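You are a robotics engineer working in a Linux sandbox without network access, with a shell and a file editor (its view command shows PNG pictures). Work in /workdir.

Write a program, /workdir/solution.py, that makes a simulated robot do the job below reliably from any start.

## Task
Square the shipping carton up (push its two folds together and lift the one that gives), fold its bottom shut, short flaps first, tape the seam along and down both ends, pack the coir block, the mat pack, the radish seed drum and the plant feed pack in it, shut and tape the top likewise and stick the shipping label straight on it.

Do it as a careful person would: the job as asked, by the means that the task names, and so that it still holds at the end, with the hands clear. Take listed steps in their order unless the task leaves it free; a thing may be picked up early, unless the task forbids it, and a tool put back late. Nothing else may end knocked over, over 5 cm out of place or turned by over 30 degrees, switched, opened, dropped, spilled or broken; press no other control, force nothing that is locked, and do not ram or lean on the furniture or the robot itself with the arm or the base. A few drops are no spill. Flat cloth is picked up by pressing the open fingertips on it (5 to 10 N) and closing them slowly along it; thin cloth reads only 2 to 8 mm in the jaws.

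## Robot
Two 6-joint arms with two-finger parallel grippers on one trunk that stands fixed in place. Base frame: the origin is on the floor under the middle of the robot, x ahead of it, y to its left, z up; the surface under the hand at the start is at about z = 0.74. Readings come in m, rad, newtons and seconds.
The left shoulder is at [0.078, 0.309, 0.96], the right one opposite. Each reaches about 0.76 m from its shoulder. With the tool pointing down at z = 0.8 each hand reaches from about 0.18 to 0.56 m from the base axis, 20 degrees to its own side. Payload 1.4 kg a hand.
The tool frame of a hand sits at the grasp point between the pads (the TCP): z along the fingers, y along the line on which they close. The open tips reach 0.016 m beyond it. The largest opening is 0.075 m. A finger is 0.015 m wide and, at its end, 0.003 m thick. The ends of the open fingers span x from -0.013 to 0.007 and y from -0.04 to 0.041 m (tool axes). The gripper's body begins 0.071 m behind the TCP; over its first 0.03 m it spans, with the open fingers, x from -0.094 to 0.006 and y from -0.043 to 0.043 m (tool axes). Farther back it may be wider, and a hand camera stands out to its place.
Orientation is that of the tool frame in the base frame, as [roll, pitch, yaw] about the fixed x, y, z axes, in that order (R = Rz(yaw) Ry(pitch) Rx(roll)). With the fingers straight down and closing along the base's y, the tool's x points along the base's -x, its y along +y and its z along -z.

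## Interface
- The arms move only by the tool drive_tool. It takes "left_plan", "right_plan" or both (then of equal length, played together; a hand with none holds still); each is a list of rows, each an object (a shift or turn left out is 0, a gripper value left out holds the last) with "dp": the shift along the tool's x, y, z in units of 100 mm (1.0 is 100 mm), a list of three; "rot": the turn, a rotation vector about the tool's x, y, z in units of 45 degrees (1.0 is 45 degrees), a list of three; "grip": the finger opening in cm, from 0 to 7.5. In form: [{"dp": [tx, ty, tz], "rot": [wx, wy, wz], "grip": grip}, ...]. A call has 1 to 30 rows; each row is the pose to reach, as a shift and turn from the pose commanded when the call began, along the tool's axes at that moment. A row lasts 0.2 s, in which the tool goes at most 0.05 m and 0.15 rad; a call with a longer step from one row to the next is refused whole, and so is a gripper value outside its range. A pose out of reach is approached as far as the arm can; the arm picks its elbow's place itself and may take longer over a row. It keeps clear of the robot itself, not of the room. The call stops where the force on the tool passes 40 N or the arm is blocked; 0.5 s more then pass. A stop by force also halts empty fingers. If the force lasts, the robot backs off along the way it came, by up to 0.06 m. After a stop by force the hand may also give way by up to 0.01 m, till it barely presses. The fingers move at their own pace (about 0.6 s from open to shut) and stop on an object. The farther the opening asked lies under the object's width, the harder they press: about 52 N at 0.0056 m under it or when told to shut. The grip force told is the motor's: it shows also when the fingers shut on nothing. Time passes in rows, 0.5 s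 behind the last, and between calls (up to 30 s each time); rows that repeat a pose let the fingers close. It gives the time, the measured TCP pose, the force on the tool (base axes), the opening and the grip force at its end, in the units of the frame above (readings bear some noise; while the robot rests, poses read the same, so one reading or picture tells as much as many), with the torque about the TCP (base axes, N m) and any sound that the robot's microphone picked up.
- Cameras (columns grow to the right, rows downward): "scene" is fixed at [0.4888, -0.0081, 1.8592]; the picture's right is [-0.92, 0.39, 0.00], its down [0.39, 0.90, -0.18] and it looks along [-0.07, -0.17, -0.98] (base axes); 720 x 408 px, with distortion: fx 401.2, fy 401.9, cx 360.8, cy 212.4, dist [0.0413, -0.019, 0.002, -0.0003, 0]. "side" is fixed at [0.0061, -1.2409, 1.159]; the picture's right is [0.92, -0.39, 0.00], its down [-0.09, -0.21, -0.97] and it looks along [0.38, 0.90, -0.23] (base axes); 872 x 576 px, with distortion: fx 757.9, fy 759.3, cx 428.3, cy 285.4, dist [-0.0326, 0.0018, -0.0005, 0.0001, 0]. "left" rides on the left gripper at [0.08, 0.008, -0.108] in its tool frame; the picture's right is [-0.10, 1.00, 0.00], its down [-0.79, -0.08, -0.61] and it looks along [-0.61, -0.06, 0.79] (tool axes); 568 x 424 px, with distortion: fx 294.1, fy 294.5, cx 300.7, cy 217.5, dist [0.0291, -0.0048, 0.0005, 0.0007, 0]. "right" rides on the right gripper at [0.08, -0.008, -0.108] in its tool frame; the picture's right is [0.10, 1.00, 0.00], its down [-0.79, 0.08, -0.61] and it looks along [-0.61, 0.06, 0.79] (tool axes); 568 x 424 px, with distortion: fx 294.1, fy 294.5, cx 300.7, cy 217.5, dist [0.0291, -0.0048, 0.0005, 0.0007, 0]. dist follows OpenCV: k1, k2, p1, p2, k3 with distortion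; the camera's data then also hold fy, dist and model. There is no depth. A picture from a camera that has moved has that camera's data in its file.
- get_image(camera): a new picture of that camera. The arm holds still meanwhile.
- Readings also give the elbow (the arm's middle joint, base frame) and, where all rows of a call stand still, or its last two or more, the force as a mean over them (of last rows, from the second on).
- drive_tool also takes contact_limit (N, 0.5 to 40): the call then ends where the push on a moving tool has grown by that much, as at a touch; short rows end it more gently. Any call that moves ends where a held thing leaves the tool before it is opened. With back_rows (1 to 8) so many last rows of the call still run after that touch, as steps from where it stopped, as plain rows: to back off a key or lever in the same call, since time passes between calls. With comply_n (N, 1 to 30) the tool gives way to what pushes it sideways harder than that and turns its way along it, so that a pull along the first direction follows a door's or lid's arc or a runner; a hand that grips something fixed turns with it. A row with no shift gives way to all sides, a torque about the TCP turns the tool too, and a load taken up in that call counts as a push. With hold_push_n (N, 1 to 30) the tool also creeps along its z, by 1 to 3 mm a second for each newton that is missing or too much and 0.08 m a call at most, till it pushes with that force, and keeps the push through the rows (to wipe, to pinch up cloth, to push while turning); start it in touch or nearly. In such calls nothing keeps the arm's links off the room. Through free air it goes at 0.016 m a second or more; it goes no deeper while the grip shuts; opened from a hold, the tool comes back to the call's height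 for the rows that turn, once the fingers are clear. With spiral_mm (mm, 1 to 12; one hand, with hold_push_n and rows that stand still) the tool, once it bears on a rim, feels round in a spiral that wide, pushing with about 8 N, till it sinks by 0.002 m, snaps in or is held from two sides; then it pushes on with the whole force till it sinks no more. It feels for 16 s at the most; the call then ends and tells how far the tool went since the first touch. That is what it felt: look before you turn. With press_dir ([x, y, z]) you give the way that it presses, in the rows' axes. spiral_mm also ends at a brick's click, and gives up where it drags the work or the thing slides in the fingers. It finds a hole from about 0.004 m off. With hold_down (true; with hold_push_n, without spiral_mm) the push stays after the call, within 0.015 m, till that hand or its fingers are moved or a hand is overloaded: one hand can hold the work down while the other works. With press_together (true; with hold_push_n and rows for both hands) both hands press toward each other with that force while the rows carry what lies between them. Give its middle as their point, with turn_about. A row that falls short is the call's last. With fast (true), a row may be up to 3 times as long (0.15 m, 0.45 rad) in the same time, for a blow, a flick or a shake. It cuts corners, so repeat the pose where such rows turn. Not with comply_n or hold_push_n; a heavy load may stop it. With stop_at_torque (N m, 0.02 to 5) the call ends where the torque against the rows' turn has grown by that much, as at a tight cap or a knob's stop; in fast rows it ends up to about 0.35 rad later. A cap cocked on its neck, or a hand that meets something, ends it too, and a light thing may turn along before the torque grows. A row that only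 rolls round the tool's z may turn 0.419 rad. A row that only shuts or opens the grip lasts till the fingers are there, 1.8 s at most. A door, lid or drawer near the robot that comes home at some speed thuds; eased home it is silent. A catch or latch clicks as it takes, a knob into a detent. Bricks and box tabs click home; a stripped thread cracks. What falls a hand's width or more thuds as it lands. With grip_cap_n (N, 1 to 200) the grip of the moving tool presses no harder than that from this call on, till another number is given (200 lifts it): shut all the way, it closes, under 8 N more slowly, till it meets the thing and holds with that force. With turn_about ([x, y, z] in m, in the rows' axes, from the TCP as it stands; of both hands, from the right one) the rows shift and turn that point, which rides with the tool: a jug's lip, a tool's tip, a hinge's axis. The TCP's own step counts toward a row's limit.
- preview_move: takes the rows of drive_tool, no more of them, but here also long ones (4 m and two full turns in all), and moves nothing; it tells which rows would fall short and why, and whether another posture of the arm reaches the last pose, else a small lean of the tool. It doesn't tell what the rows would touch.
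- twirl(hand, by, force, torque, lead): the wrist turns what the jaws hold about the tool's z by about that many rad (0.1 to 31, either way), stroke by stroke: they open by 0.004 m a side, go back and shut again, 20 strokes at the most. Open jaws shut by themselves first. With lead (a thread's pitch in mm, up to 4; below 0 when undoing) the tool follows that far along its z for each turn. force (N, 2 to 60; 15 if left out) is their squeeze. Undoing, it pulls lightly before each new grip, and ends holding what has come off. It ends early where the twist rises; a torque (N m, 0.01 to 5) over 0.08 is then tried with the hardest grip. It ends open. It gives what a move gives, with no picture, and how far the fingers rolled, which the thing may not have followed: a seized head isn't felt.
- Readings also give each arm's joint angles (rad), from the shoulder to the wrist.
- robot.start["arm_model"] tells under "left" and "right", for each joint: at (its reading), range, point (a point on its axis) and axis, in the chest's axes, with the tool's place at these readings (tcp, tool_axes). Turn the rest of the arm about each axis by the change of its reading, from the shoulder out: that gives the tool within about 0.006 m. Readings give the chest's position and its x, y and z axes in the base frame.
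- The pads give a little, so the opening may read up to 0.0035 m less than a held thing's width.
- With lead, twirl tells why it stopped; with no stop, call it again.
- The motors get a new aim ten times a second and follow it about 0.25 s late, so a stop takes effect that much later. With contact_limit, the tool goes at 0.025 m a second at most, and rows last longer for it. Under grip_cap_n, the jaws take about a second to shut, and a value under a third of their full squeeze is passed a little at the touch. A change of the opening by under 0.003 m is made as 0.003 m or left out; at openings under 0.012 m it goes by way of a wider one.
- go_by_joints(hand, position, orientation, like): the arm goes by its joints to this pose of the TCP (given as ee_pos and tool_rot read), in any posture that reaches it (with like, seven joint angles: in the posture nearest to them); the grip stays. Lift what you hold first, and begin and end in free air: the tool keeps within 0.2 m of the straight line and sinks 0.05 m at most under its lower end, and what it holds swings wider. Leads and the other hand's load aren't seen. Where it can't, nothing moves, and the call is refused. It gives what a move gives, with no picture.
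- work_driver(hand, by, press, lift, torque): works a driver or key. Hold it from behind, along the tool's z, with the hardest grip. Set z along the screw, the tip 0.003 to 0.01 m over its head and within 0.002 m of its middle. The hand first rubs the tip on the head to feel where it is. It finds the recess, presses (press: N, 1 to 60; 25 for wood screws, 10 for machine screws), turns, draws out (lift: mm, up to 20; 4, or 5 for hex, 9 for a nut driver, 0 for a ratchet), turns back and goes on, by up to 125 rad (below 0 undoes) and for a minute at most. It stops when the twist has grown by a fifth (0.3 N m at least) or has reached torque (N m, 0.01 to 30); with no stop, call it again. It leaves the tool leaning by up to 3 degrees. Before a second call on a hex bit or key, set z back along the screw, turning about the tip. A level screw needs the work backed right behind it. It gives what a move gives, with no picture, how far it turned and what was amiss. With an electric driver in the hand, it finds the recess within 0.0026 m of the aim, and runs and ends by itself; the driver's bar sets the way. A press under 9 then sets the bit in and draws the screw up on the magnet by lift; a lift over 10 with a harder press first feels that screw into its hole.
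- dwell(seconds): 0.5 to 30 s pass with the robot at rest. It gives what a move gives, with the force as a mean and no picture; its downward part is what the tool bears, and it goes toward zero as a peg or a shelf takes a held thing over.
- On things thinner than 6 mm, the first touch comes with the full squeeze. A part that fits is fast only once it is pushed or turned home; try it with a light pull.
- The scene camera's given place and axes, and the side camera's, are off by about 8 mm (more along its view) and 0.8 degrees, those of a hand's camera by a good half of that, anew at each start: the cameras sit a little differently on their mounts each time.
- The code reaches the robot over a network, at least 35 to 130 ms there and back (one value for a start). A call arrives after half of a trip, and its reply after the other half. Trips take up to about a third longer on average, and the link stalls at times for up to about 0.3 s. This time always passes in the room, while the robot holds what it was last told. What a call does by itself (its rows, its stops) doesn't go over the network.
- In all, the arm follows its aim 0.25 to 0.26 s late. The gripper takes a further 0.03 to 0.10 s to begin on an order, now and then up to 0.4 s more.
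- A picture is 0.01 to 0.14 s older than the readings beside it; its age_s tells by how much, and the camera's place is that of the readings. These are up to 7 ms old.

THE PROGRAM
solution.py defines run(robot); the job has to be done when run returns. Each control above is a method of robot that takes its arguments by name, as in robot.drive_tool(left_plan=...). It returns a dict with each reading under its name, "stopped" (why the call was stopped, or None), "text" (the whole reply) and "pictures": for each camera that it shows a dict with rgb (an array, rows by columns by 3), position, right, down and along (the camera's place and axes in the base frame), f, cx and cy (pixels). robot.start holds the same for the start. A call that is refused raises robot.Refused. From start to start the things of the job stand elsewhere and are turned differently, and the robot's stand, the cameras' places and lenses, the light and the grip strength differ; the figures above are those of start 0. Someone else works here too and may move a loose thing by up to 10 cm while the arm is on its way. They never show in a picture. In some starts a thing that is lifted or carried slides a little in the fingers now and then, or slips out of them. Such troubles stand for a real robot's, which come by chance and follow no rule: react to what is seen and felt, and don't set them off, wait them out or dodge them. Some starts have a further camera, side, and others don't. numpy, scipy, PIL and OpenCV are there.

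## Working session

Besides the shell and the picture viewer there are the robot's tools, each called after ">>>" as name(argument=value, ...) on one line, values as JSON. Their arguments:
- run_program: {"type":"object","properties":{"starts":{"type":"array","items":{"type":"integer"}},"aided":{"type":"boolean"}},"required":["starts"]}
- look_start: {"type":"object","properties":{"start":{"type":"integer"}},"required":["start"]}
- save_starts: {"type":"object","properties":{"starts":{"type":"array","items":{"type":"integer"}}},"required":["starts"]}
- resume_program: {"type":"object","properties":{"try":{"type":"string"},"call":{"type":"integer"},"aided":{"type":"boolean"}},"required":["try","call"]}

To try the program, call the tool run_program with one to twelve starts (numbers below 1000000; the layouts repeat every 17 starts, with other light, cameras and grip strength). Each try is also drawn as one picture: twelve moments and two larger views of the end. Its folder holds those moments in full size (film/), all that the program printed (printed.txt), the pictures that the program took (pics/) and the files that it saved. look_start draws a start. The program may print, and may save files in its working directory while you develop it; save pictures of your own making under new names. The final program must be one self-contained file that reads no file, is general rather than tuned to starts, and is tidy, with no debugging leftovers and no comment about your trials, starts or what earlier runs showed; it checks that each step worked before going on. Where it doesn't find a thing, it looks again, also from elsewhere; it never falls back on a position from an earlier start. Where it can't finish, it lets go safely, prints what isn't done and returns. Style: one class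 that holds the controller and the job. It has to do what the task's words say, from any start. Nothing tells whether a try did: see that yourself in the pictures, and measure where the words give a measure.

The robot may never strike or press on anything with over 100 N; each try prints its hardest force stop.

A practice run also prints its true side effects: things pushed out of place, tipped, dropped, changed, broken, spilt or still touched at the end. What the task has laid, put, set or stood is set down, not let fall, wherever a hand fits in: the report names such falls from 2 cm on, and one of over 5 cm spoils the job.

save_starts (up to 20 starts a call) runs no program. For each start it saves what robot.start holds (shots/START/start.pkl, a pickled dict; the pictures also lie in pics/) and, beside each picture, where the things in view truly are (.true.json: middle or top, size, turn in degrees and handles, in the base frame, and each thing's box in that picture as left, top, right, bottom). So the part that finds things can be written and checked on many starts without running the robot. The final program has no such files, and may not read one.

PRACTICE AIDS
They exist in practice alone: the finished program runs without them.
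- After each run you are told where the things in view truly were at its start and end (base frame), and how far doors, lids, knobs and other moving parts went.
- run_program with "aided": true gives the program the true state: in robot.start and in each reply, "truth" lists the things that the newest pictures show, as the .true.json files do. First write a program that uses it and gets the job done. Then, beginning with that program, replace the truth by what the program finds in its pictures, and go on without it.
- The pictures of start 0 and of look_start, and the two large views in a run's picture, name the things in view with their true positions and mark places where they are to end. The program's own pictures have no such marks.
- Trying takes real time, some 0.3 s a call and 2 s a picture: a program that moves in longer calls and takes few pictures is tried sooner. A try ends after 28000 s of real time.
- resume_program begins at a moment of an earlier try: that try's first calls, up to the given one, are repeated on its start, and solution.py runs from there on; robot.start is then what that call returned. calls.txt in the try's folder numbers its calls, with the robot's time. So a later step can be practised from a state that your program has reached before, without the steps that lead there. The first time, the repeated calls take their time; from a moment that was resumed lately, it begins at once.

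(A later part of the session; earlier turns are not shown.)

```bash
cd /workdir && cat dev.py j3.py j4.py old/j_tape.py mk rs L off.py
```

```text
# ======== DEV ========
import pickle, time, traceback, zlib
LOG = None
def log(*a):
    global LOG
    if LOG is None: LOG = open('log.txt', 'w')
    print(*[np.round(x, 3).tolist() if isinstance(x, (np.ndarray, float)) else x for x in a], file=LOG, flush=True)
class Spy:
    def __init__(s, robot): s.r = robot; s.n = 0; s.T = {}; s.start = robot.start; s.Refused = robot.Refused; s.rec = []; s.now = {}; s.take(robot.start); s.fake = type(robot).__name__ == 'Fake'
    def take(s, r):
        s.now = {t['name'].replace('shipping carton ', ''): t for t in r.get('truth') or []}; s.T.update(s.now)
    def __getattr__(s, k):
        def f(**kw):
            s.n += 1; r = getattr(s.r, k)(**kw); s.take(r); return r
        return f
class Dev(Packer):
    def send(s, paths, options):
        try: super().send(paths, options)
        except Trouble: s.tell(paths); raise
    def play(s, states, **o):
        super().play(states, **o); s.tell(states)
    def tell(s, paths):
            l = s.reading; o = ''
            for h in paths:
                a, b = s.pose(h), s.aim(h); i = lambda v: ','.join(str(int(round(x))) for x in v)
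                o += f" {h[0].upper()} {i(a.p * 1000)} e{i((a.p - b.p) * 1000)} r{norm(unspin(a.R @ b.R.T)) / DEG:.0f} F{i(l[h + '_ft_force'])} g{1000 * s.gap(h):.0f}"
                A = s.arms[h]; s.robot.rec.append((s.robot.n, h, A.q, s.joints(h), A.slack, A.bias, A.lag.copy(), A.weight, A.push))
            for g in GOODS:
                if g not in s.things and g in s.robot.now: t = s.robot.now[g]; o += f" [{i(np.array(t['centre']) * 1000)} t{t['tilt']}]"
            log(f" {s.robot.n} {l['clock']:.0f}s{o}")
            for k, v in l.items():
                if not (k.startswith(('left_', 'right_', 'chest')) or k in ('text', 'clock', 'pictures', 'truth', 'arm_model') or 'joints allow' in k or 'stopped in' in k or v is None or v == 'rip'): log('    !', k, ':', v)
            s.box()
    def box(s):
        T = s.robot.T; f = lambda k: '%d' % T[k]['now'] if k in T else '.'
        o = ' '.join(e[0] + ':' + ','.join(f(f'{w} {e} flap') for w in ('left', 'right', 'front', 'back')) for e in ('bottom', 'top')) + ' w' + f('left wall' if 'left wall' in T else 'right wall')
        b = T.get('shipping carton')
        if b: o += f" {b['centre']} y{b['yaw']:.0f} t{b['tilt']}"
        if T and o != getattr(s, '_o', None): log('      box', o)
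        s._o = o
    def look(s, camera):
        v = super().look(camera); s.keep(v); return v
    def keep(s, v):
        if not s.robot.fake: open(f'view{s.robot.n:04d}_{v.camera}.pk', 'wb').write(zlib.compress(pickle.dumps((v, s.state())), 1))
    def pic(s, *cs):
        for c in cs:
            try: s.robot.get_image(camera=c)
            except s.robot.Refused: pass
        s.box()
    def state(s): return {k: v for k, v in vars(s).items() if k not in ('robot', 'first_views', 'reading')} | {'reading': {k: v for k, v in s.reading.items() if k.startswith(('left_', 'right_', 'clock'))}}
    def mark(s, name):
        log('==', name, s.robot.n); open(f'mark_{name}.pk', 'wb').write(zlib.compress(pickle.dumps((s.robot.n, name, s.state(), s.robot.T))))
    def truth(s, *only):
        T = s.robot.T
        for n, k in [('green tape gun', 'gun'), ('label feeder', 'feeder'), ('leaflet', 'leaflet')] + [(g, g) for g in GOODS]:
            if n not in T or only and k not in only: continue
            t = T[n]; R = rot(Z, t['yaw'] + 90 * (k in ('feeder', 'leaflet'))); p = vec(*t['centre'][:2], t['foot_top_z'][0])
            s.things[k] = Record(kind=k, p=vec(*t['handles'][0]) if k == 'gun' else p - R @ vec(0.0965 * (k == 'leaflet'), 0, 0), R=R)
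    def true_flat(s):
        t = s.robot.T['shipping carton']; R = rot(Z, t['yaw']); s.table_z = t['foot_top_z'][0]
        return Record(kind='carton', angle=2, flaps={}, R=R, p=vec(*t['centre'][:2], s.table_z + 0.006) + 0.075 * R[:, 0])
    def true_carton(s):
        """least-squares carton pose from the parts that truth lists"""
        T = {}
        for cam in ('side', 'scene'):
            try: s.look(cam) if cam == 'scene' else s.robot.get_image(camera=cam); T |= s.robot.now
            except s.robot.Refused: pass
        s.robot.now = T; s.box(); old = s.things['carton']; w = T.get('left wall') or T.get('right wall')
        c = changed(old, angle=w['now'] if w else 180 - T['back wall']['now'] if 'back wall' in T else old.angle, flaps=dict(old.flaps)); names = {w: w + ' wall' for w in WALLS} | {'front': 'shipping carton'}
        for w, (e, n) in product(WALLS, ((-1, 'bottom'), (1, 'top'))):
            names[w, e] = f'{w} {n} flap'
            if names[w, e] in T: c.flaps[w, e] = T[names[w, e]]['now']
        P = carton_plates(c); L = [(P[k].centre, T[n]['centre']) for k, n in names.items() if n in T]; f = T['shipping carton']
        L += [(P['front'].centre + vec(0, -.045, .0765), T[k]['top']) for k in ('inside',) if k in T]
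        if len(L) < 4: L += [(P['front'].centre + .3 * X, f['centre'] + .3 * (rot(Z, f['yaw'])[:, 0] if abs(old.R[2, 0]) < .5 else old.R[:, 0])), (P['front'].centre + .02 * Y, f['centre'] + .02 * old.R[:, 1])]
        a, b = map(np.array, zip(*L)); c.R = Rotation.align_vectors(b - b.mean(0), a - a.mean(0))[0].as_matrix(); c.p = b.mean(0) - c.R @ a.mean(0)
        log('   carton', c.p, 'yaw %.1f' % heading(c.R[:, 0]), 'up', c.R[2], 'moved', c.p - old.p, 'fit %d %.4f' % (len(L), np.abs(a @ c.R.T + c.p - b).max()))
        return c
    def fold_pair(s, walls, deepest, force, way_at):
        if not s.robot.fake: return super().fold_pair(walls, deepest, force, way_at)
        for a in np.linspace(0, deepest, 5): s.move(**{h: way_at(h, a) for h in SIDE}); log(ball_gap(s.balls('left'), s.balls('right')), *[s.clearance(h, s.balls(h), ignore=('carton', 'arm'), extra=solid(s.with_flap(walls[h], a))) for h in SIDE])
        return force
    def find_carton(s):
        if not s.robot.fake: s.things['carton'] = s.true_carton()
        return s.things['carton']
    def rate(s, hand, *a, **k):
        r = super().rate(hand, *a, **k); log(f'   rate {hand} #{r[0].index} cost {r[0].cost:.1f} gap {r[0].gap:.3f} room {r[0].room:.2f}'); return r
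    def pair(s, left, right):
        r = Packer.pair(left, right); log(f'   pair cost {r.cost:.1f} gap {r.gap:.3f}', *[f'{x.gap:.3f}/{x.room:.2f}' for x in (r.left, r.right)]); return r
    def aided_start(s):
        s.truth(); s.stow('left', 'right'); V = [s.look('scene')]; s.truth(); s.things['carton'] = s.true_flat()
        for h in SIDE:
            for w in s.survey_poses(h, 12): s.travel(**{h: w}); V.append(s.look(h)); s.truth()
            s.stow(h)
        if not s.robot.fake: log('cal', s.calibrate(V, 1e-5)); del s._dbg
    def steps(s, *named):
        names = [n for n, f in named]
        for n, f in named[names.index(s.begin) + 1 if s.begin in names else 0:]: f(); s.mark(n)
def run(robot):
    t0 = time.time(); spy = Spy(robot)
    if 'STATE' in globals():
        s = Dev.__new__(Dev); spy.n, s.begin, st, T = pickle.loads(zlib.decompress(STATE)); st.pop('begin', 0); vars(s).update(st); s.robot = spy; spy.T = T | ({} if spy.fake else spy.T)
        if spy.fake:
            for h in SIDE: robot.setp(h, *s.arms[h].command); robot.st[h + '_finger_gap'] = s.gap(h)
    else:
        s = Dev(spy); s.begin = None
        for v in s.first_views: s.keep(v)
    try: job(s)
    except Exception as e:
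        if spy.fake: raise
        log('EXC', repr(e), [f.name + ':%d' % f.lineno for f in traceback.extract_tb(e.__traceback__)]); s.pic('side', 'scene')
    finally:
        pickle.dump(spy.rec, open('rec.pkl', 'wb')); log('real', round(time.time() - t0), 'cpu', round(time.process_time()))
def _rt(s, run, until):
    if not s.robot.fake: return Packer.roll_tape(s, run, until)
    for at in np.linspace(run.at, until, 5): t = tape_track(at); s.move(right=s.gun_at(t[0], t[3])); log(at, ball_gap(s.balls('left'), s.balls('right')), s.clearance('right', s.balls('right'), ignore=('carton', 'arm')))
    run.at = until
Dev.roll_tape = _rt
def _fg(s):
    if not s.robot.fake: s.pic('side', 'scene'); s.truth(*GOODS)
Dev.find_goods = _fg
def _rel(s, name, hand, good):
    a = s.robot.T[name]; Packer.release(s, name, hand, good); b = s.robot.T[name]; log('   released', name, a['centre'], a['tilt'], '->', b['centre'], b['tilt'], b['yaw'], 'want', good.p)
Dev.release = _rel
def _pick(s, name, hand, way):
    s._w = GOODS[name][1]; log('   pick', name, hand, 'tilt %.0f' % (np.arccos(-way.R[2, 2].clip(-1, 1)) / DEG)); Packer.pick(s, name, hand, way)
Dev.pick = _pick
def _sg(s, hand, opening, force=200):
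    Packer.set_grip(s, hand, opening, force)
    if s.robot.fake and opening == 0 and force < 100: s.reading[hand + '_finger_gap'] = s.robot.r.st[hand + '_finger_gap'] = s._w
Dev.set_grip = _sg
def job(s):
    F=s.find_carton
    def park():
        s.stow('left'); g=s.parking_place(); log('park',g.p,heading(g.R[:,0])); s.take_gun(PLAIN_GRASP); s.lay_gun(g,PLAIN_GRASP); s.pic('scene')
        if not s.robot.fake: s.truth('gun'); log(s.things['gun'].p,heading(s.things['gun'].R[:,0]))
    def gun():
        s.take_gun(WORKING_GRASP); s.travel(right=s.gun_at(.15,0,-5)); s.pic('side')
    s.steps(('cal',s.aided_start),('sq',lambda:(s.square_up(),F())),('park',park),('t1',lambda:(s.carry_carton(-1,vec(.42,-.02),-90),F())),
      ('short',lambda:(s.fold_flaps(138,30),F())),('t2',lambda:(s.carry_carton(-1,WORK_SPOT,WORK_YAW),F())),('long',lambda:(s.fold_flaps(92,30),F())),('hold',lambda:(s.stow('right'),s.hold_flaps(),F())),('gun',gun))
def job(s):
    F=s.find_carton
    def pack(n,al,ac):
        def f():
            c=s.things['carton']; R=rot(Z,wrap(heading(c.R[:,0]),180)%180-90); p=c.p+R@vec(ac,al,0); p[2]=s.table_z
            s.pack(n,p); F()
        return n[:3],f
    s.steps(('t3',lambda:(s.carry_carton(1,vec(.40,0),-90),F())),pack('mat pack',.066,-.012),pack('coir block',-.066,-.015),pack('radish seed drum',0,.028),pack('plant feed pack',0,-.034),
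      ('short2',lambda:(s.fold_flaps(136,15),F())),('t4',lambda:(s.carry_carton(1,WORK_SPOT,WORK_YAW),F())),('long2',lambda:(s.fold_flaps(92,10),F())))
def job(s):
    G=s.gun_at; lid=s.lid()
    def half():
        s.move(.05,right=G(vec(.14,0,-.05),-5)); s.settle('right'); log(s.roller())
        s.move(.05,right=G(vec(.12,0,-.05),-5,-6*X)); log(s.roller())
        s.run=Record(at=-.177,extra=1.5*Z)
        s.roll_tape(s.run,-.04); s.pic('side')
    def side():
        s.move(.05,left=s.aim('left')._replace(push=ZERO)); s.shift('left',.02*Z)
        R=leaning(lid.yaw-90,45,lid.yaw+90)
        s.travel(left=by_tip(lid.at(0,.058,.03),R,.07)); s.move(.05,left=by_tip(lid.at(0,.058,.004),R,.07,-15*Z))
    def rest():
        s.roll_tape(s.run,.195); s.pic('side')
    def cut():
        for lean in (38,30,22,14,5,-5):
            s.move(.05,right=G(tape_track(.195)[0]-X*max(0,.023*cos(lean)-.012*sin(lean)-.012),lean,3*X-Z+s.run.extra)); log(lean,s.roller())
            if 'snap' in str(s.reading.get('heard')): break
        s.pic('side'); s.move(.05,right=[G(tape_track(.195)[0],lean),G(vec(-.15,0,-.06),lean),G(vec(-.15,0,.05),lean)]); s.pic('side')
    def away():
        s.move(.05,left=s.aim('left')._replace(push=ZERO)); s.shift('left',.03*Z); s.stow('left'); s.lay_gun(Record(kind='gun',p=vec(.378,-.537,.773),R=rot(Z,40)),WORKING_GRASP); s.find_carton()
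    s.steps(('half',half),('side',side),('rest',rest),('cut',cut),('away',away))
#!/bin/bash
# mk STARTS|- job files : builds the dev solution.py and dry-runs it
cd /workdir; cat src/[0-8]*.py > lib.py; cat lib.py dev.py ${@:2} > solution.py; [ $1 = - ] && python3 -m py_compile solution.py || ./dry.py $1 2>&1 | tail -${TAIL:-6}
#!/usr/bin/env python3
# rs RUN MARK : writes st.py (state for a resume) and tells the call number
import sys,pickle,glob,zlib
d=glob.glob(f'/workdir/runs/{sys.argv[1]}*')[0]; b=open(f'{d}/mark_{sys.argv[2]}.pk','rb').read()
open('/workdir/st.py','w').write(f'STATE={b!r}\n'); print(d,'call',pickle.loads(zlib.decompress(b))[0])
#!/bin/bash
# L [mark] : compact log of the last run + montage
CROP=${CROP:-250,80,680,460} W=${W:-330} C=${C:-4} N=${N:-8} ./show $1 | uniq | grep -v "^   rate\|^   pair" | cut -c1-${CUT:-220}
"""offline helpers: from off import *"""
import glob,os,json,sys
os.chdir('/workdir')
exec(compile(''.join(open(f).read() for f in sorted(glob.glob('src/[0-8]*.py')))+open('dev.py').read(),'/workdir/lib.py','exec'))
os.system('rm -f v/a.png; cat src/[0-8]*.py dev.py > lib.py')
np.set_printoptions(precision=3,suppress=True,linewidth=200)
def log(*a): print(*[np.round(x,3).tolist() if isinstance(x,(np.ndarray,float)) else x for x in a])
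def load(f):
    v,st=pickle.loads(zlib.decompress(open(f,'rb').read())); s=Packer.__new__(Packer); vars(s).update(st)
    for a in s.arms.values(): a.error=np.r_[a.error,0][:13]
    return s,v
def views(d,cam=''): return sorted(glob.glob(f'runs/{d}/view*{cam}.pk'))
def shot(n):
    return Packer(Record(start=pickle.load(open(f'shots/{n}/start.pkl','rb'))))
def truth(n): return {t['name']:t for f in glob.glob(f'shots/{n}/pics/*.true.json') for t in json.load(open(f))['things']}
def mont(ims,cols,w,out='v/a.png'):
    ims=[cv2.resize(i,(w,int(i.shape[0]*w/i.shape[1])),interpolation=cv2.INTER_AREA if w<i.shape[1] else cv2.INTER_CUBIC) for i in ims]; h=max(i.shape[0] for i in ims)
    ims=[np.pad(i,((0,h-i.shape[0]),(0,0),(0,0))) for i in ims]; ims+=[ims[0]*0]*(-len(ims)%cols)
    cv2.imwrite(out,np.vstack([np.hstack(ims[i:i+cols]) for i in range(0,len(ims),cols)])[...,::-1])
def masked(v):
    im=v.rgb.copy(); cv2.drawContours(im,cv2.findContours(v.open,cv2.RETR_LIST,cv2.CHAIN_APPROX_NONE)[0],-1,(0,255,255),1); return im
def dots(im,P,col=(255,0,0),r=1):
    for p in np.reshape(P,(-1,2)): cv2.circle(im,np.round(p*16).astype(int).tolist(),int(r*16),col,-1,cv2.LINE_AA,4)
    return im
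def text(im,t): cv2.putText(im,str(t),(4,22),0,0.7,(255,255,0),2); return im
def scene(n):
    """a Dev controller for a layout, filled from truth, arms stowed"""
    s=shot(n); s.__class__=Dev; T={k.replace('shipping carton ',''):t for k,t in truth(n).items()}
    for m in (n+17,n+34):
        if os.path.exists(f'shots/{m}'): T={k.replace('shipping carton ',''):t for k,t in truth(m).items()}|T
    s.robot=Record(T=T,fake=True); s.truth(); s.table_z=min(t['foot_top_z'][0] for t in T.values() if 'foot_top_z' in t)
    if 'shipping carton' in T: s.things['carton']=s.true_flat()
    for h in SIDE: s.arms[h].q=vec(-75*DEG,-.35,2,.9,np.pi/2,0)
    return s
```

View /workdir/start0/pics/000_side.png

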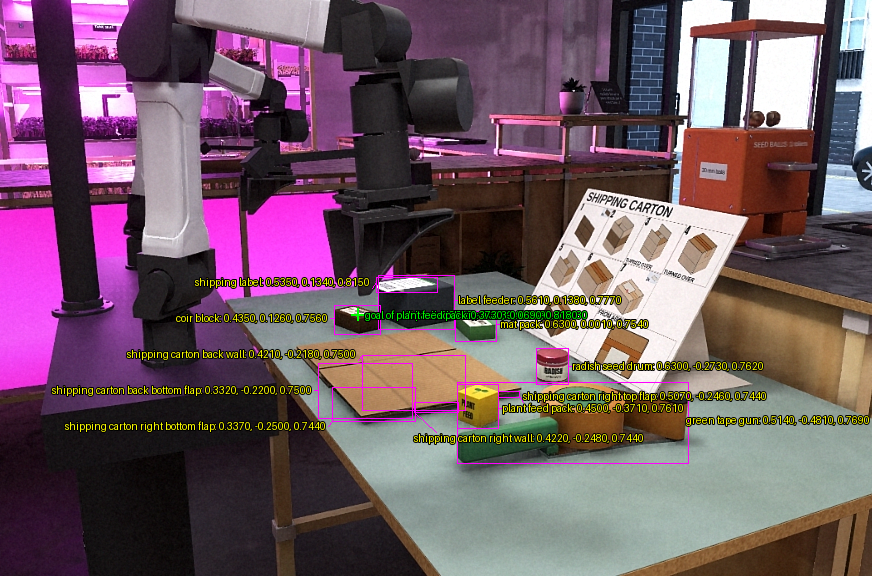

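```bash
cd /workdir; ./rs 046 long2; ls runs/046* | head -40; tail -5 runs/046*/log.txt | cut -c1-250; python3 - <<'E'
from off import *
for n in range(17):
    T=truth(n)
    k=[k for k in T if 'label' in k]
    print(n,[(x,T[x].get('centre'),T[x].get('yaw')) for x in k])
print({k:v for k,v in truth(5).items() if 'label' in k})
E
```

```text
/workdir/runs/046_start5 call 394
calls.txt
film
film.png
log.txt
mark_coi.pk
mark_long2.pk
mark_mat.pk
mark_pla.pk
mark_rad.pk
mark_short2.pk
mark_t4.pk
pics
printed.txt
rec.pkl
solution.py
view0281_scene.pk
view0306_scene.pk
view0332_scene.pk
view0357_scene.pk
view0371_scene.pk
view0380_scene.pk
view0394_scene.pk
 392 774s L 436,54,965 e0,0,-3 r0 F-1,1,-4 g0 R 419,-55,966 e0,0,-2 r0 F-1,-2,-4 g0
      box b:89,89,90,90 t:87,87,52,52 w89 [0.409, -0.072, 0.796] y162 t90
   carton [0.433, 0.001, 0.796] yaw 161.5 up [0.0, 1.0, 0.001] moved [0.0, 0.003, 0.0] fit 11 0.0007
== long2 394
real 282 cpu 5
0 [('shipping label', [0.535, 0.134, 0.815], -81.0), ('label feeder', [0.561, 0.138, 0.777], -81.0)]
1 [('shipping label', [0.405, 0.374, 0.815], -76.0), ('label feeder', [0.43, 0.38, 0.777], -76.0)]
2 [('shipping label', [0.407, 0.359, 0.81], -80.0)]
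3 [('shipping label', [0.383, 0.327, 0.821], -101.0), ('label feeder', [0.409, 0.322, 0.783], -101.0)]
4 [('shipping label', [0.567, 0.214, 0.813], -85.0)]
5 [('shipping label', [0.417, 0.313, 0.819], -92.0), ('label feeder', [0.443, 0.312, 0.781], -92.0)]
6 [('shipping label', [0.483, 0.238, 0.822], -81.0)]
7 [('shipping label', [0.329, 0.335, 0.812], -88.0), ('label feeder', [0.355, 0.336, 0.774], -88.0)]
8 [('shipping label', [0.134, 0.546, 0.824], -23.0)]
9 [('shipping label', [0.386, 0.53, 0.822], -81.0), ('label feeder', [0.412, 0.534, 0.784], -81.0)]
10 [('shipping label', [0.261, 0.397, 0.821], -84.0), ('label feeder', [0.287, 0.399, 0.784], -84.0)]
11 [('shipping label', [0.692, 0.147, 0.819], -76.0)]
12 [('shipping label', [0.408, 0.3, 0.812], -89.0), ('label feeder', [0.434, 0.3, 0.774], -89.0)]
13 [('shipping label', [0.405, 0.307, 0.82], -102.0)]
14 [('shipping label', [0.404, 0.372, 0.809], -101.0), ('label feeder', [0.43, 0.367, 0.771], -101.0)]
15 [('shipping label', [0.32, 0.48, 0.82], -105.0), ('label feeder', [0.346, 0.473, 0.782], -105.0)]
16 [('shipping label', [0.488, 0.332, 0.813], -91.0), ('label feeder', [0.514, 0.332, 0.775], -91.0)]
{'shipping label': {'name': 'shipping label', 'centre': [0.417, 0.313, 0.819], 'size': [0.076, 0.114, 0.0], 'yaw': -92.0, 'tilt': 0, 'foot_top_z': [0.818, 0.82], 'box': [436, 165, 510, 244]}, 'label feeder': {'name': 'label feeder', 'centre': [0.443, 0.312, 0.781], 'size': [0.12, 0.118, 0.075], 'yaw': -92.0, 'tilt': 0, 'foot_top_z': [0.744, 0.819], 'box': [400, 164, 518, 256]}}
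```

```bash
cd /workdir && python3 - <<'E'
from off import *
best=[]
for d in sorted(glob.glob('runs/0*')):
    n=int(d.split('start')[-1]) if 'start' in d else None
    T=truth(n%17); c=np.array(T['shipping label']['centre'])
    for f in glob.glob(d+'/view*left.pk')+glob.glob(d+'/view*right.pk'):
        try: s,v=load(f)
        except Exception as e: continue
        px=project(v,c); dist=norm(c-v.p)
        if 60<px[0]<510 and 50<px[1]<300 and v.open[int(px[1]),int(px[0])]: best.append((dist,f,px))
best.sort(key=lambda x:x[0]); print([(round(a,2),b) for a,b,c in best[:12]])
ims=[]
for a,f,px in best[:6]:
    s,v=load(f); ims.append(v.rgb)
mont(ims,3,480)
E
```

```text
[(np.float64(0.26), 'runs/016_start25/view0000_left.pk'), (np.float64(0.31), 'runs/016_start24/view0000_left.pk'), (np.float64(0.44), 'runs/016_start5/view0000_left.pk'), (np.float64(0.44), 'runs/017_start5/view0000_left.pk'), (np.float64(0.44), 'runs/019_start5/view0000_left.pk'), (np.float64(0.44), 'runs/020_start5/view0000_left.pk'), (np.float64(0.44), 'runs/021_start5/view0000_left.pk'), (np.float64(0.47), 'runs/019_start5/view0127_right.pk'), (np.float64(0.47), 'runs/018_start22/view0086_right.pk'), (np.float64(0.5), 'runs/019_start5/view0136_right.pk'), (np.float64(0.5), 'runs/018_start22/view0092_right.pk'), (np.float64(0.65), 'runs/021_start5/view0077_right.pk')]
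```

View /workdir/v/a.png

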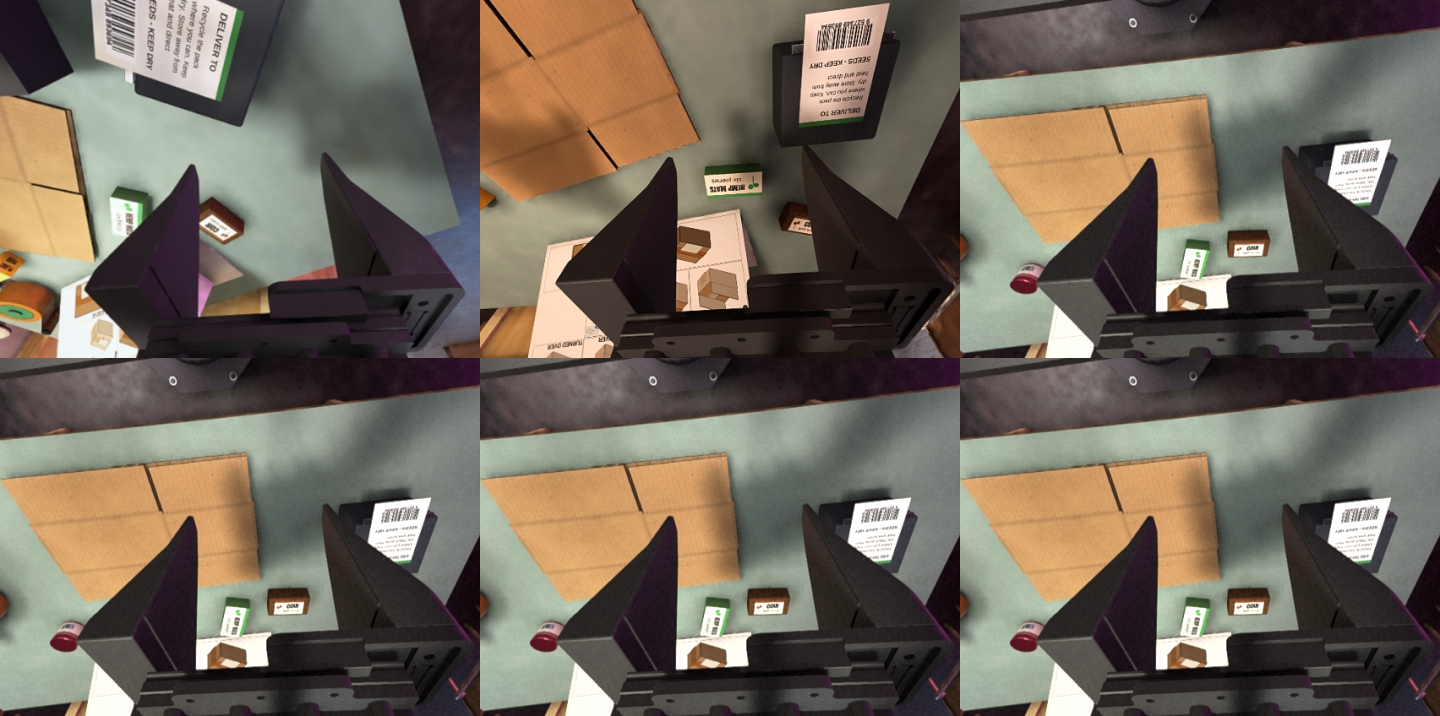

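```bash
cd /workdir && cat >> src/70_tape.py <<'E'

    def lift_off(self, hand, height=0.03):
        self.move(0.05, **{hand: self.aim(hand)._replace(push=ZERO)})
        self.shift(hand, height * Z)

    def tape_seam(self):
        """Lays one strip up the far wall, along the seam and down the near wall, and cuts it by leaning the gun back."""
        lid, run = self.lid(), Record(at=-0.177, extra=1.5 * Z)
        self.travel(right=self.gun_at((0.15, 0, 0), -5))
        self.move(0.05, right=self.gun_at((0.14, 0, -0.05), -5))
        self.settle("right")
        self.move(0.05, right=self.gun_at((0.12, 0, -0.05), -5, -6 * X))
        self.roll_tape(run, -0.04)
        self.pic('side')
        self.lift_off("left", 0.02)
        R = leaning(lid.yaw - 90, 45, lid.yaw + 90)
        self.travel(left=by_tip(lid.at(0, 0.058, 0.03), R, 0.07))
        self.move(0.05, left=by_tip(lid.at(0, 0.058, 0.004), R, 0.07, -15 * Z))
        self.roll_tape(run, 0.195)
        self.pic('side')
        end = tape_track(0.195)[0]
        for lean in (38, 30, 22, 14, 5, -5):
            blade = max(0, 0.023 * cos(lean) - 0.012 * sin(lean) - ROLLER_RADIUS)
            self.move(0.05, right=self.gun_at(end - blade * X, lean, 3 * X - Z + run.extra))
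            if "snap" in str(self.reading.get("heard")):
                break
        self.move(0.05, right=[self.gun_at(point, lean) for point in (end, (-0.15, 0, -0.06), (-0.15, 0, 0.05))])
        self.lift_off("left")
E
cat > j5.py <<'E'
def job(s):
    F=s.find_carton
    def hold():
        s.stow('right'); s.hold_flaps()
        for w in ('front','back'): s.things['carton']=s.with_flap(w,90)
    def tape():
        g=s.things['gun']; s.take_gun(WORKING_GRASP); s.tape_seam(); s.stow('left'); s.lay_gun(g,WORKING_GRASP); F()
    s.steps(('hold2',hold),('tape2',tape))
E
./mk 5 st.py j5.py; tail -30 /tmp/dry/log.txt | cut -c1-150; python3 - <<'E'
from off import *
print(sorted({k for n in range(17) for k in truth(n)}))
print([ (k,v) for k,v in json.load(open(glob.glob('shots/0/pics/*side*.true.json')[0])).items() if k!='things'])
E
```

```text
dry ok 5 42 85.2 real 1 cpu 1
 414 38s L 399,10,897 e1,-2,15 r2 F0,0,1 g34
 415 43s L 455,64,885 e1,2,-3 r3 F0,0,1 g70
 416 45s L 430,93,781 e-23,31,-80 r15 F0,0,1 g70
 417 46s R 517,-23,1092 e-3,5,36 r6 F-1,0,0 g0
-0.04 0.029 0.061
 418 48s R 421,9,1102 e0,3,39 r9 F-1,0,0 g0
0.019 0.033 0.053
 419 49s R 300,47,1097 e1,2,45 r10 F-1,0,0 g0
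0.078 0.041 0.053
 420 51s R 211,80,1025 e3,4,20 r5 F-1,0,0 g0
0.136 0.072 0.039
 421 52s R 210,79,965 e2,3,19 r5 F-1,0,0 g0
0.195 0.081 -0.001
 423 54s R 248,71,1012 e20,1,53 r11 F-1,0,0 g0
 424 55s R 272,63,1030 e22,1,60 r12 F-1,0,0 g0
 425 57s R 296,55,1042 e23,0,64 r13 F-1,0,0 g0
 426 58s R 325,49,1026 e28,3,44 r11 F-1,0,0 g0
 427 60s R 354,39,1025 e29,2,43 r11 F-1,0,0 g0
 428 61s R 385,27,1015 e29,0,39 r11 F-1,0,0 g0
 429 65s R 337,32,1138 e-2,0,44 r7 F-1,0,0 g0
 430 67s L 453,64,852 e-1,2,-9 r2 F0,0,1 g70
 431 68s L 457,63,909 e4,1,17 r2 F0,0,1 g70
 432 72s L 142,539,1013 e-5,2,2 r2 F0,0,1 g70
 434 80s R 408,-516,848 e4,-1,5 r2 F-1,0,0 g0
 435 82s R 406,-513,770 e1,1,-3 r2 F-1,0,0 g0
 436 83s R 392,-515,753 e-12,0,-20 r3 F-1,0,0 g0
 437 84s R 392,-515,753 e-12,0,-20 r3 F-1,0,0 g60
 438 85s R 405,-521,856 e0,-7,13 r2 F-1,0,0 g60
== tape2 438
real 1 cpu 1
['coir block', 'green tape gun', 'label feeder', 'mat pack', 'plant feed pack', 'radish seed drum', 'shipping carton', 'shipping carton back bottom flap', 'shipping carton back top flap', 'shipping carton back wall', 'shipping carton front bottom flap', 'shipping carton front top flap', 'shipping carton inside', 'shipping carton left bottom flap', 'shipping carton left top flap', 'shipping carton left wall', 'shipping carton right bottom flap', 'shipping carton right top flap', 'shipping carton right wall', 'shipping label']
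[('time_s', 0.0)]
```

```bash
cd /workdir && sed -i 's/^    def hold():/    for g in GOODS: s.things.pop(g,0)\n    def hold():/' j5.py && sed -i "s/if g not in s.things and g in s.robot.now:/if g not in s.things and g in s.robot.now and len(s.things) > 5:/" dev.py && ./mk 5 st.py j5.py; grep "^0.195" /tmp/dry/log.txt
```

```text
dry ok 5 42 85.2 real 1 cpu 1
0.195 0.081 0.027
```

>>> resume_program(try="046_start5", call=394, aided=true)

```text
start 5: the program ran to its end; ended at 883 s after 59 calls; force stops 0; side effects: none; picture: runs/047_start5/film.png
truly, at the start (base frame, m): shipping carton middle [0.406, 0.003, 0.746], turned -92.0 degrees; coir block middle [0.597, 0.152, 0.76], turned 82.0 degrees; shipping carton inside top [0.361, 0.005, 0.822], turned -92.0 degrees; mat pack middle [0.628, 0.032, 0.758], turned -19.0 degrees; radish seed drum middle [0.606, -0.323, 0.766], turned 131.0 degrees; plant feed pack middle [0.614, -0.239, 0.765], turned -28.0 degrees; shipping label middle [0.417, 0.313, 0.819], turned -92.0 degrees; green tape gun middle [0.447, -0.461, 0.773], turned 2.0 degrees; shipping carton left bottom flap middle [0.322, 0.037, 0.752], turned to 0.0 degrees (shut 90.0, open 0.0); shipping carton front bottom flap middle [0.317, 0.007, 0.746], turned to 0.0 degrees (shut 90.0, open 0.0); shipping carton left wall middle [0.407, 0.033, 0.752], turned to 2.0 degrees (shut 90.0, open 0.0); label feeder middle [0.443, 0.312, 0.781], turned -92.0 degrees; shipping carton left top flap middle [0.492, 0.03, 0.752], turned to 0.0 degrees (shut 90.0, open 0.0); shipping carton back bottom flap middle [0.311, -0.143, 0.755], turned to 0.0 degrees (shut 90.0, open 0.0); shipping carton front top flap middle [0.494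, 0.0, 0.746], turned to 0.0 degrees (shut 90.0, open 0.0); shipping carton back wall middle [0.4, -0.147, 0.755], turned to 178.0 degrees (shut 90.0, open 0.0)
truly, at the end (base frame, m): shipping carton middle [0.409, -0.072, 0.796], turned 161.0 degrees; radish seed drum middle [0.436, 0.027, 0.769], turned 56.0 degrees; shipping label middle [0.417, 0.313, 0.819], turned -92.0 degrees; green tape gun middle [0.44, -0.462, 0.773], turned 40.0 degrees; label feeder middle [0.443, 0.312, 0.781], turned -92.0 degrees
truly, parts that move: shipping carton left bottom flap turns from 90 (shut) to 0 (open) degrees: 0 at the start, 0 to 89.9 on the way, 89.7 at the end; shipping carton front bottom flap turns from 90 (shut) to 0 (open) degrees: 0 at the start, 0 to 90.2 on the way, 90 at the end; shipping carton left wall turns from 90 (shut) to 0 (open) degrees: 2 at the start, 2 to 89.9 on the way, 89.8 at the end; shipping carton left top flap turns from 90 (shut) to 0 (open) degrees: 0 at the start, 0 to 134.6 on the way, 90 at the end; shipping carton back bottom flap turns from 90 (shut) to 0 (open) degrees: 0 at the start, 0 to 90.2 on the way, 90 at the end; shipping carton front top flap turns from 90 (shut) to 0 (open) degrees: 0 at the start, -0.8 to 90.4 on the way, 90.3 at the end; shipping carton back wall turns from 90 (shut) to 0 (open) degrees: 178 at the start, 90.1 to 178 on the way, 90.2 at the end; shipping carton right top flap turns from 90 (shut) to 0 (open) degrees: 0 at the start, -8.2 to 136.3 on the way, 90 at the end
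```

```bash
cd /workdir && ./L | grep -v "^   roll" | awk 'NR<12 || /!/ || /box/ || /==/ || /carton/ || /EXC/'
```

```text
 395 777s R 117,-580,1033 e-2,0,2 r1 F3,-3,2 g0
      box b:89,89,90,90 t:87,87,52,52 w89 [0.409, -0.072, 0.796] y161 t90
 396 779s L 395,12,922 e-4,-1,-4 r1 F-6,6,-3 g75
 397 783s L 387,16,854 e-11,4,-8 r3 F1,0,25 g34
      box b:89,89,90,90 t:90,90,90,90 w89 [0.409, -0.072, 0.796] y161 t90
== hold2 397
 398 786s R 405,-512,841 e0,3,-2 r1 F-7,4,1 g61
 399 789s R 405,-513,771 e0,2,-2 r0 F2,-1,4 g61
 400 790s R 404,-514,770 e-1,0,-3 r0 F5,-6,-2 g61
 401 791s R 404,-515,770 e-1,0,-3 r0 F6,-4,0 g22
 402 793s R 400,-514,836 e-5,1,-7 r2 F-1,1,-8 g22
    ! heard : snap, rip
    ! heard : snap, rip
    ! heard : snap, rip
    ! heard : snap
   carton [0.434, 0.001, 0.797] yaw 161.1 up [0.0, 1.0, 0.011] moved [0.001, -0.0, 0.0] fit 4 0.0008
== tape2 453
```

View /workdir/v/a.png

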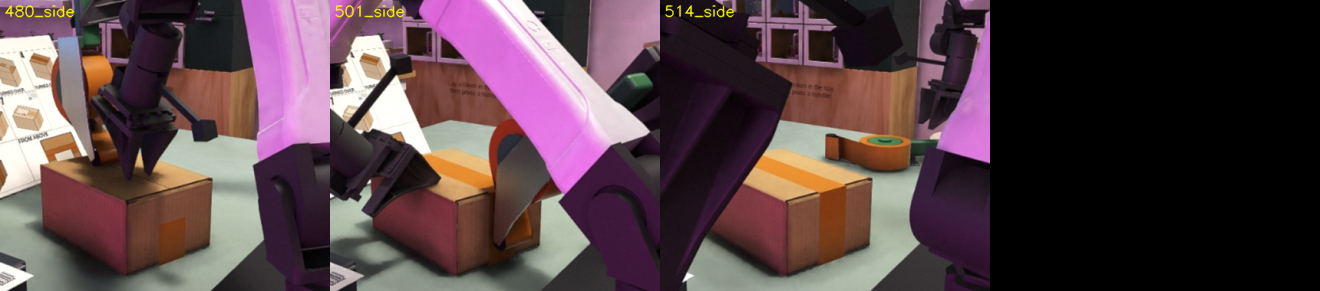

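```bash
cd /workdir && sed -n '/^ 403/,/^ 447/p' runs/047*/log.txt | cut -c1-110 | sed 's/   roll/ >/' | paste -sd' ' | sed 's/ \(4[0-9][0-9] [0-9]*s\)/\n\1/g'; grep -B1 -A1 snap runs/043*/log.txt | cut -c1-110
```

```text
403 799s R 621,-59,1044 e-2,4,0 r1 F-10,-2,-4 g22 
404 801s R 614,-59,986 e0,1,-8 r2 F13,0,-4 g22 
405 802s R 613,-59,984 e-1,1,-10 r1 F12,2,-5 g22 
406 804s R 595,-54,986 e0,-1,-8 r1 F19,-2,-6 g22 
407 806s R 595,-53,1006 e-1,0,0 r1 F4,-2,-10 g22     ! heard : snap, rip  > -0.166 -0.166 [0.117, 0.0, -0.038] [0.0, -0.0, 1.4] 
408 807s R 596,-53,1016 e-1,0,0 r1 F5,-1,-8 g22  > -0.155 -0.155 [0.118, 0.0, -0.027] [0.0, -0.0, 1.4] 
409 808s R 598,-54,1029 e0,0,1 r1 F0,1,-8 g22  > -0.144 -0.144 [0.12, 0.001, -0.015] [0.0, -0.1, 1.2] 
410 810s R 599,-56,1036 e0,-2,-2 r0 F-2,1,-9 g22  > -0.133 -0.133 [0.124, -0.0, -0.007] [-0.0, -0.1, 1.4] 
411 811s R 595,-54,1051 e-2,0,0 r1 F0,0,-9 g22  > -0.122 -0.122 [0.12, 0.001, 0.007] [0.1, -0.1, 1.3] 
412 812s R 584,-45,1059 e-3,6,1 r2 F14,1,-2 g22  > -0.111 -0.111 [0.101, 0.005, 0.017] [0.5, -0.4, 1.1] 
413 813s R 572,-45,1058 e-4,2,-1 r3 F13,1,0 g22  > -0.1 -0.1 [0.086, -0.001, 0.016] [0.9, -0.3, 1.1] 
414 815s R 566,-45,1058 e0,-1,1 r1 F9,0,1 g22     ! heard : snap, rip  > -0.089 -0.089 [0.086, -0.0, 0.016] [1.1, -0.3, 1.1] 
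415 816s R 561,-42,1059 e5,-2,3 r1 F11,1,4 g22  > -0.078 -0.08 [0.084, 0.001, 0.015] [0.8, -0.4, 1.1] 
416 817s R 539,-35,1059 e5,-2,3 r2 F10,1,5 g22  > -0.055 -0.061 [0.065, 0.002, 0.014] [0.5, -0.5, 1.1] 
417 819s R 524,-28,1059 e4,-1,3 r2 F10,2,4 g22  > -0.04 -0.045 [0.049, 0.003, 0.014] [0.2, -0.6, 1.1] 
418 820s R 521,-28,1058 e1,0,2 r1 F10,1,6 g22  > -0.04 -0.04 [0.043, 0.002, 0.014] [0.1, -0.7, 1.1] 
420 822s L 394,16,862 e-4,3,0 r1 F-1,1,10 g34 
421 823s L 398,13,878 e0,0,-4 r1 F0,0,-4 g34 
422 828s L 453,63,887 e0,1,-1 r1 F-10,0,0 g69 
423 830s L 448,67,856 e-5,5,-6 r1 F0,1,18 g69 
424 832s R 488,-18,1057 e-2,0,0 r1 F8,1,5 g22  > -0.015 -0.015 [0.01, -0.001, 0.013] [0.3, -0.7, 1.1] 
425 834s R 437,-1,1062 e-2,0,0 r1 F8,1,5 g22  > 0.01 0.01 [-0.014, -0.002, 0.012] [0.4, -0.6, 1.1] 
426 836s R 386,16,1062 e-1,-1,0 r0 F7,2,3 g22  > 0.035 0.035 [-0.036, -0.002, 0.012] [0.5, -0.5, 1.1] 
427 838s R 334,32,1057 e0,-1,0 r0 F6,2,4 g22  > 0.06 0.06 [-0.061, -0.003, 0.011] [0.5, -0.4, 1.1] 
428 840s R 283,51,1050 e-1,0,0 r1 F7,4,2 g22  > 0.085 0.085 [-0.088, -0.001, 0.012] [0.6, -0.3, 1.1] 
429 841s R 259,57,1046 e-3,-1,-1 r1 F4,4,-2 g22  > 0.096 0.096 [-0.101, -0.003, 0.012] [0.8, -0.2, 1.1] 
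430 843s R 241,66,1050 e0,1,9 r1 F4,6,-1 g22  > 0.107 0.107 [-0.108, 0.005, 0.024] [0.9, -0.4, 0.4] 
431 844s R 217,71,1018 e-1,-2,-12 r3 F1,0,1 g22  > 0.118 0.118 [-0.123, -0.01, -0.003] [1.0, 0.1, 1.6] 
432 846s R 206,77,1010 e1,0,-2 r0 F1,0,2 g22  > 0.129 0.129 [-0.123, -0.001, -0.004] [1.0, 0.1, 1.7] 
433 847s R 207,79,1007 e1,2,7 r1 F-1,0,1 g22  > 0.14 0.136 [-0.12, 0.005, -0.005] [1.0, -0.1, 1.1] 
434 848s R 208,77,991 e1,1,-3 r1 F-5,2,1 g22  > 0.147 0.147 [-0.119, -0.001, -0.02] [1.0, -0.1, 1.2] 
435 850s R 210,76,983 e2,0,0 r1 F-8,3,1 g22  > 0.158 0.158 [-0.116, -0.001, -0.029] [1.0, 0.0, 1.0] 
436 851s R 210,75,971 e2,-1,-1 r1 F-6,2,2 g22  > 0.169 0.169 [-0.116, -0.003, -0.041] [1.0, 0.2, 0.9] 
437 852s R 210,75,959 e2,-1,-1 r1 F-5,2,3 g22     ! heard : snap, rip  > 0.18 0.18 [-0.116, -0.003, -0.052] [1.0, 0.3, 0.9] 
438 853s R 210,75,948 e2,-1,-1 r1 F-4,1,2 g22  > 0.191 0.191 [-0.116, -0.002, -0.063] [1.0, 0.4, 0.8] 
439 854s R 210,75,946 e2,-1,1 r1 F-4,1,3 g22  > 0.195 0.195 [-0.116, -0.002, -0.065] [1.0, 0.5, 0.6] 
441 856s R 227,70,965 e-1,0,6 r2 F-6,1,-9 g22     ! heard : snap 
442 860s R 200,77,1071 e0,-2,-6 r1 F-1,1,-10 g22 
443 862s L 451,64,861 e-2,2,0 r1 F-4,0,3 g69 
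444 863s L 455,63,894 e2,1,2 r1 F-1,1,-4 g69 
445 867s L 148,539,1014 e1,1,3 r1 F2,4,4 g69 
447 876s R 400,-514,838 e-5,0,-5 r1 F-7,7,-4 g22
 206 410s R 221,73,1035 e0,-1,3 r1 F-6,3,-10 g22
    ! heard : snap
      box b:89,89,90,90 t:0,0,0,0 w89 [0.405, -0.068, 0.87] y-17 t90
```

```bash
cd /workdir && cat > a.py <<'E'
from off import *
Dev.rate=Packer.rate
H=np.column_stack([Y,Z,X])
A=np.arange(-105,106,15);B=np.arange(0,76,15)
def table(s,hand,p0,R0,ign):
    a,b,f=grid(A,B,(0,180))
    R=R0@rot(Y,b)@rot(Z,a)@H@rot(Z,f)
    tip=p0+np.c_[0*a-.057+.016,-np.clip(a/45,-1,1)*.022,0*a]@R0.T
    p=tip-R@TIP
    q,room=true_inverse(p,R,hand,s.arms[hand].error)
    gap=s.clearance(hand,s.balls(hand,q,.02),touch=(ign,),ignore=('arm',)+tuple(GOODS))
    ok=((room>.08)&(gap>.008)).reshape(len(A),len(B),2)
    return ' '.join(''.join(str(np.argmax(ok[i,:,k])) if ok[i,:,k].any() else '.' for i in range(len(A))) for k in (0,1))
for n in range(17):
    s=scene(n);T=s.robot.T;t=T['shipping label'];R0=rot(Z,t['yaw']+90);p0=vec(*t['centre'])
    s.things['feeder']=Record(kind='feeder',p=vec(*p0[:2],s.table_z)+.026*R0[:,0],R=R0)
    s.things['carton']=Record(kind='carton',angle=90,flaps={(w,e):90 for w in WALLS for e in (-1,1)},p=vec(.43,0,s.table_z+.054),R=rot(Z,-20)@rot(X,90))
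    print('%2d'%n,p0[:2],'L',table(s,'left',p0,R0,'feeder'),' R',table(s,'right',p0,R0,'feeder'))
lid=s.lid()
for yaw in (0,180):
  print('put',yaw,'        L',table(s,'left',lid.at(0,.02,.02),lid.R@rot(Z,yaw),'carton'),' R',table(s,'right',lid.at(0,.02,.02),lid.R@rot(Z,yaw),'carton'))
E
python3 a.py
```

```text
 0 [0.535 0.134] L ..22234........ ...1222........  R ............... .......345.....
 1 [0.405 0.374] L .....3332122... ...1122332.....  R .........00.... .........2200..
 2 [0.407 0.359] L .....333223.... ...1122333.....  R .........00.... .........2200..
 3 [0.383 0.327] L .......4432.... ...31223444....  R ............... ..........333..
 4 [0.567 0.214] L ..1122213...... ...111223......  R .......1....... ........23.....
 5 [0.417 0.313] L .....533221.... ...2122333.....  R ..........0.... .........2220..
 6 [0.483 0.238] L ...222224...... ...12222.......  R ......00....... .......023.....
 7 [0.329 0.335] L ......444333... ...3333444.....  R ............... ..........444..
 8 [0.134 0.546] L ......555..4... ...3234455.....  R ............... ...............
 9 [0.386 0.53 ] L .......22322... ....211122332..  R ............... ...............
10 [0.261 0.397] L ............... ...335.........  R ............... ...............
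11 [0.692 0.147] L ..001013....... ...00022.......  R .........2..... ........22.....
12 [0.408 0.3  ] L .....33322..... ...1122333.....  R ..........0.... .........2..0..
13 [0.405 0.307] L ......43322.... ...31122343....  R ...........0... ..........2322.
14 [0.404 0.372] L .......34332... ....11123443...  R ...........0... ...........32..
15 [0.32 0.48] L ............... .....213445....  R ............... ...............
16 [0.488 0.332] L .....222221.... ...11122222....  R ........10..... ..........003..
put 0         L ...2222223..... ...222222......  R ............... .......222234..
put 180         L ............... ...............  R ..4335......... ...............
```

```bash
cd /workdir && ./rs 047 tape2 && cat >> src/40_look.py <<'E'

    def look_at(self, point, sight, distance, hands=SIDE):
        """A picture from a hand's camera that sees a point along about that line of sight."""
        random = np.random.default_rng(2)
        off = random.normal(0, 1, (3000, 3)) * random.uniform(0, 0.4, (3000, 1))
        line, far = unit(unit(sight) + off), random.uniform(0.85, 1.5, 3000)
        R = leaning(heading(line), np.arccos(-line[:, 2]) / DEG, random.uniform(0, 360, 3000)) @ rot(Y, 18)

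        def plan(hand):
            p = point - (distance * far)[:, None] * line - R @ self.lenses[hand].p
            effort = np.abs(inverse(p, R, hand)[0] - self.arms[hand].q).max(1)
            return changed(self.rate(hand, p[:, None], R[:, None], 0.0, (norm(off) / 0.3) ** 2 + (3 * far - 3) ** 2 + 0.3 * effort,
                                     ignore=("arm",), ample=0.06)[0], hand=hand)

        best = cheapest(plan, hands)
        self.stow(OTHER[best.hand])
        self.travel(**{best.hand: best.ways[0]._replace(grip=0.0)})
        return self.look(best.hand)
E
cat > j5.py <<'E'
def job(s):
    lid=s.lid()
    def lab():
        s.pic('side','left'); t=s.robot.T['shipping label']; log('   label',t['centre'],t['size'],t['yaw'],t['tilt'],t.get('foot_top_z'), s.gap('left'))
    def peek():
        s.look_at(lid.at(.108,0,-.04),-lid.R[:,0]-.8*Z,.17); s.look_at(lid.at(-.108,0,-.03),lid.R[:,0]-1.3*Z,.2); s.look_at(lid.p,-Z,.22)
    def take():
        s.stow('right'); t=s.robot.T['shipping label'];R0=rot(Z,t['yaw']+90);p0=vec(*t['centre']); u=R0[:,0]
        R=R0@rot(Y,45)@rot(Z,-30)@np.column_stack([Y,Z,X])@rot(Z,180); tip=p0+R0@vec(-.057+.013,.012,.003)
        s.travel(left=by_tip(tip-.04*u,R,.04)); s.move(.04,left=by_tip(tip,R)); s.settle('left'); lab()
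        s.set_grip('left',0,15); lab()
        for d in ((.01,0,.03),(.03,0,.06),(.04,0,.09),(.04,0,.13)): s.move(.04,left=by_tip(tip+R0@vec(*d),R)); lab()
    s.steps(('peek',peek),('take',take))
E
sed -i 's/= s._w$/= getattr(s, "_w", 0)/' dev.py; ./mk 5 st.py j5.py; grep rate /tmp/dry/log.txt
```

```text
/workdir/runs/047_start5 call 453
dry ok 5 13 34.5 real 1 cpu 1
   rate left #2030 cost 18.8 gap 0.067 room 0.28
   rate right #77 cost 12.2 gap 0.012 room 0.14
   rate left #1073 cost 0.6 gap 0.055 room 0.32
   rate right #1931 cost 0.9 gap 0.058 room 0.31
   rate left #1224 cost 0.5 gap 0.066 room 0.38
   rate right #995 cost 0.6 gap 0.067 room 0.28
```

```bash
cd /workdir && sed -i 's/-lid.R\[:,0\]-.8\*Z,.17/lid.R@vec(-.5,.4,-1),.13/' j5.py; ./mk 5 st.py j5.py; grep rate /tmp/dry/log.txt | head -2
```

```text
dry ok 5 12 27.4 real 1 cpu 1
   rate left #234 cost 12.6 gap -0.010 room 0.18
   rate right #1294 cost 4.9 gap 0.014 room 0.20
```

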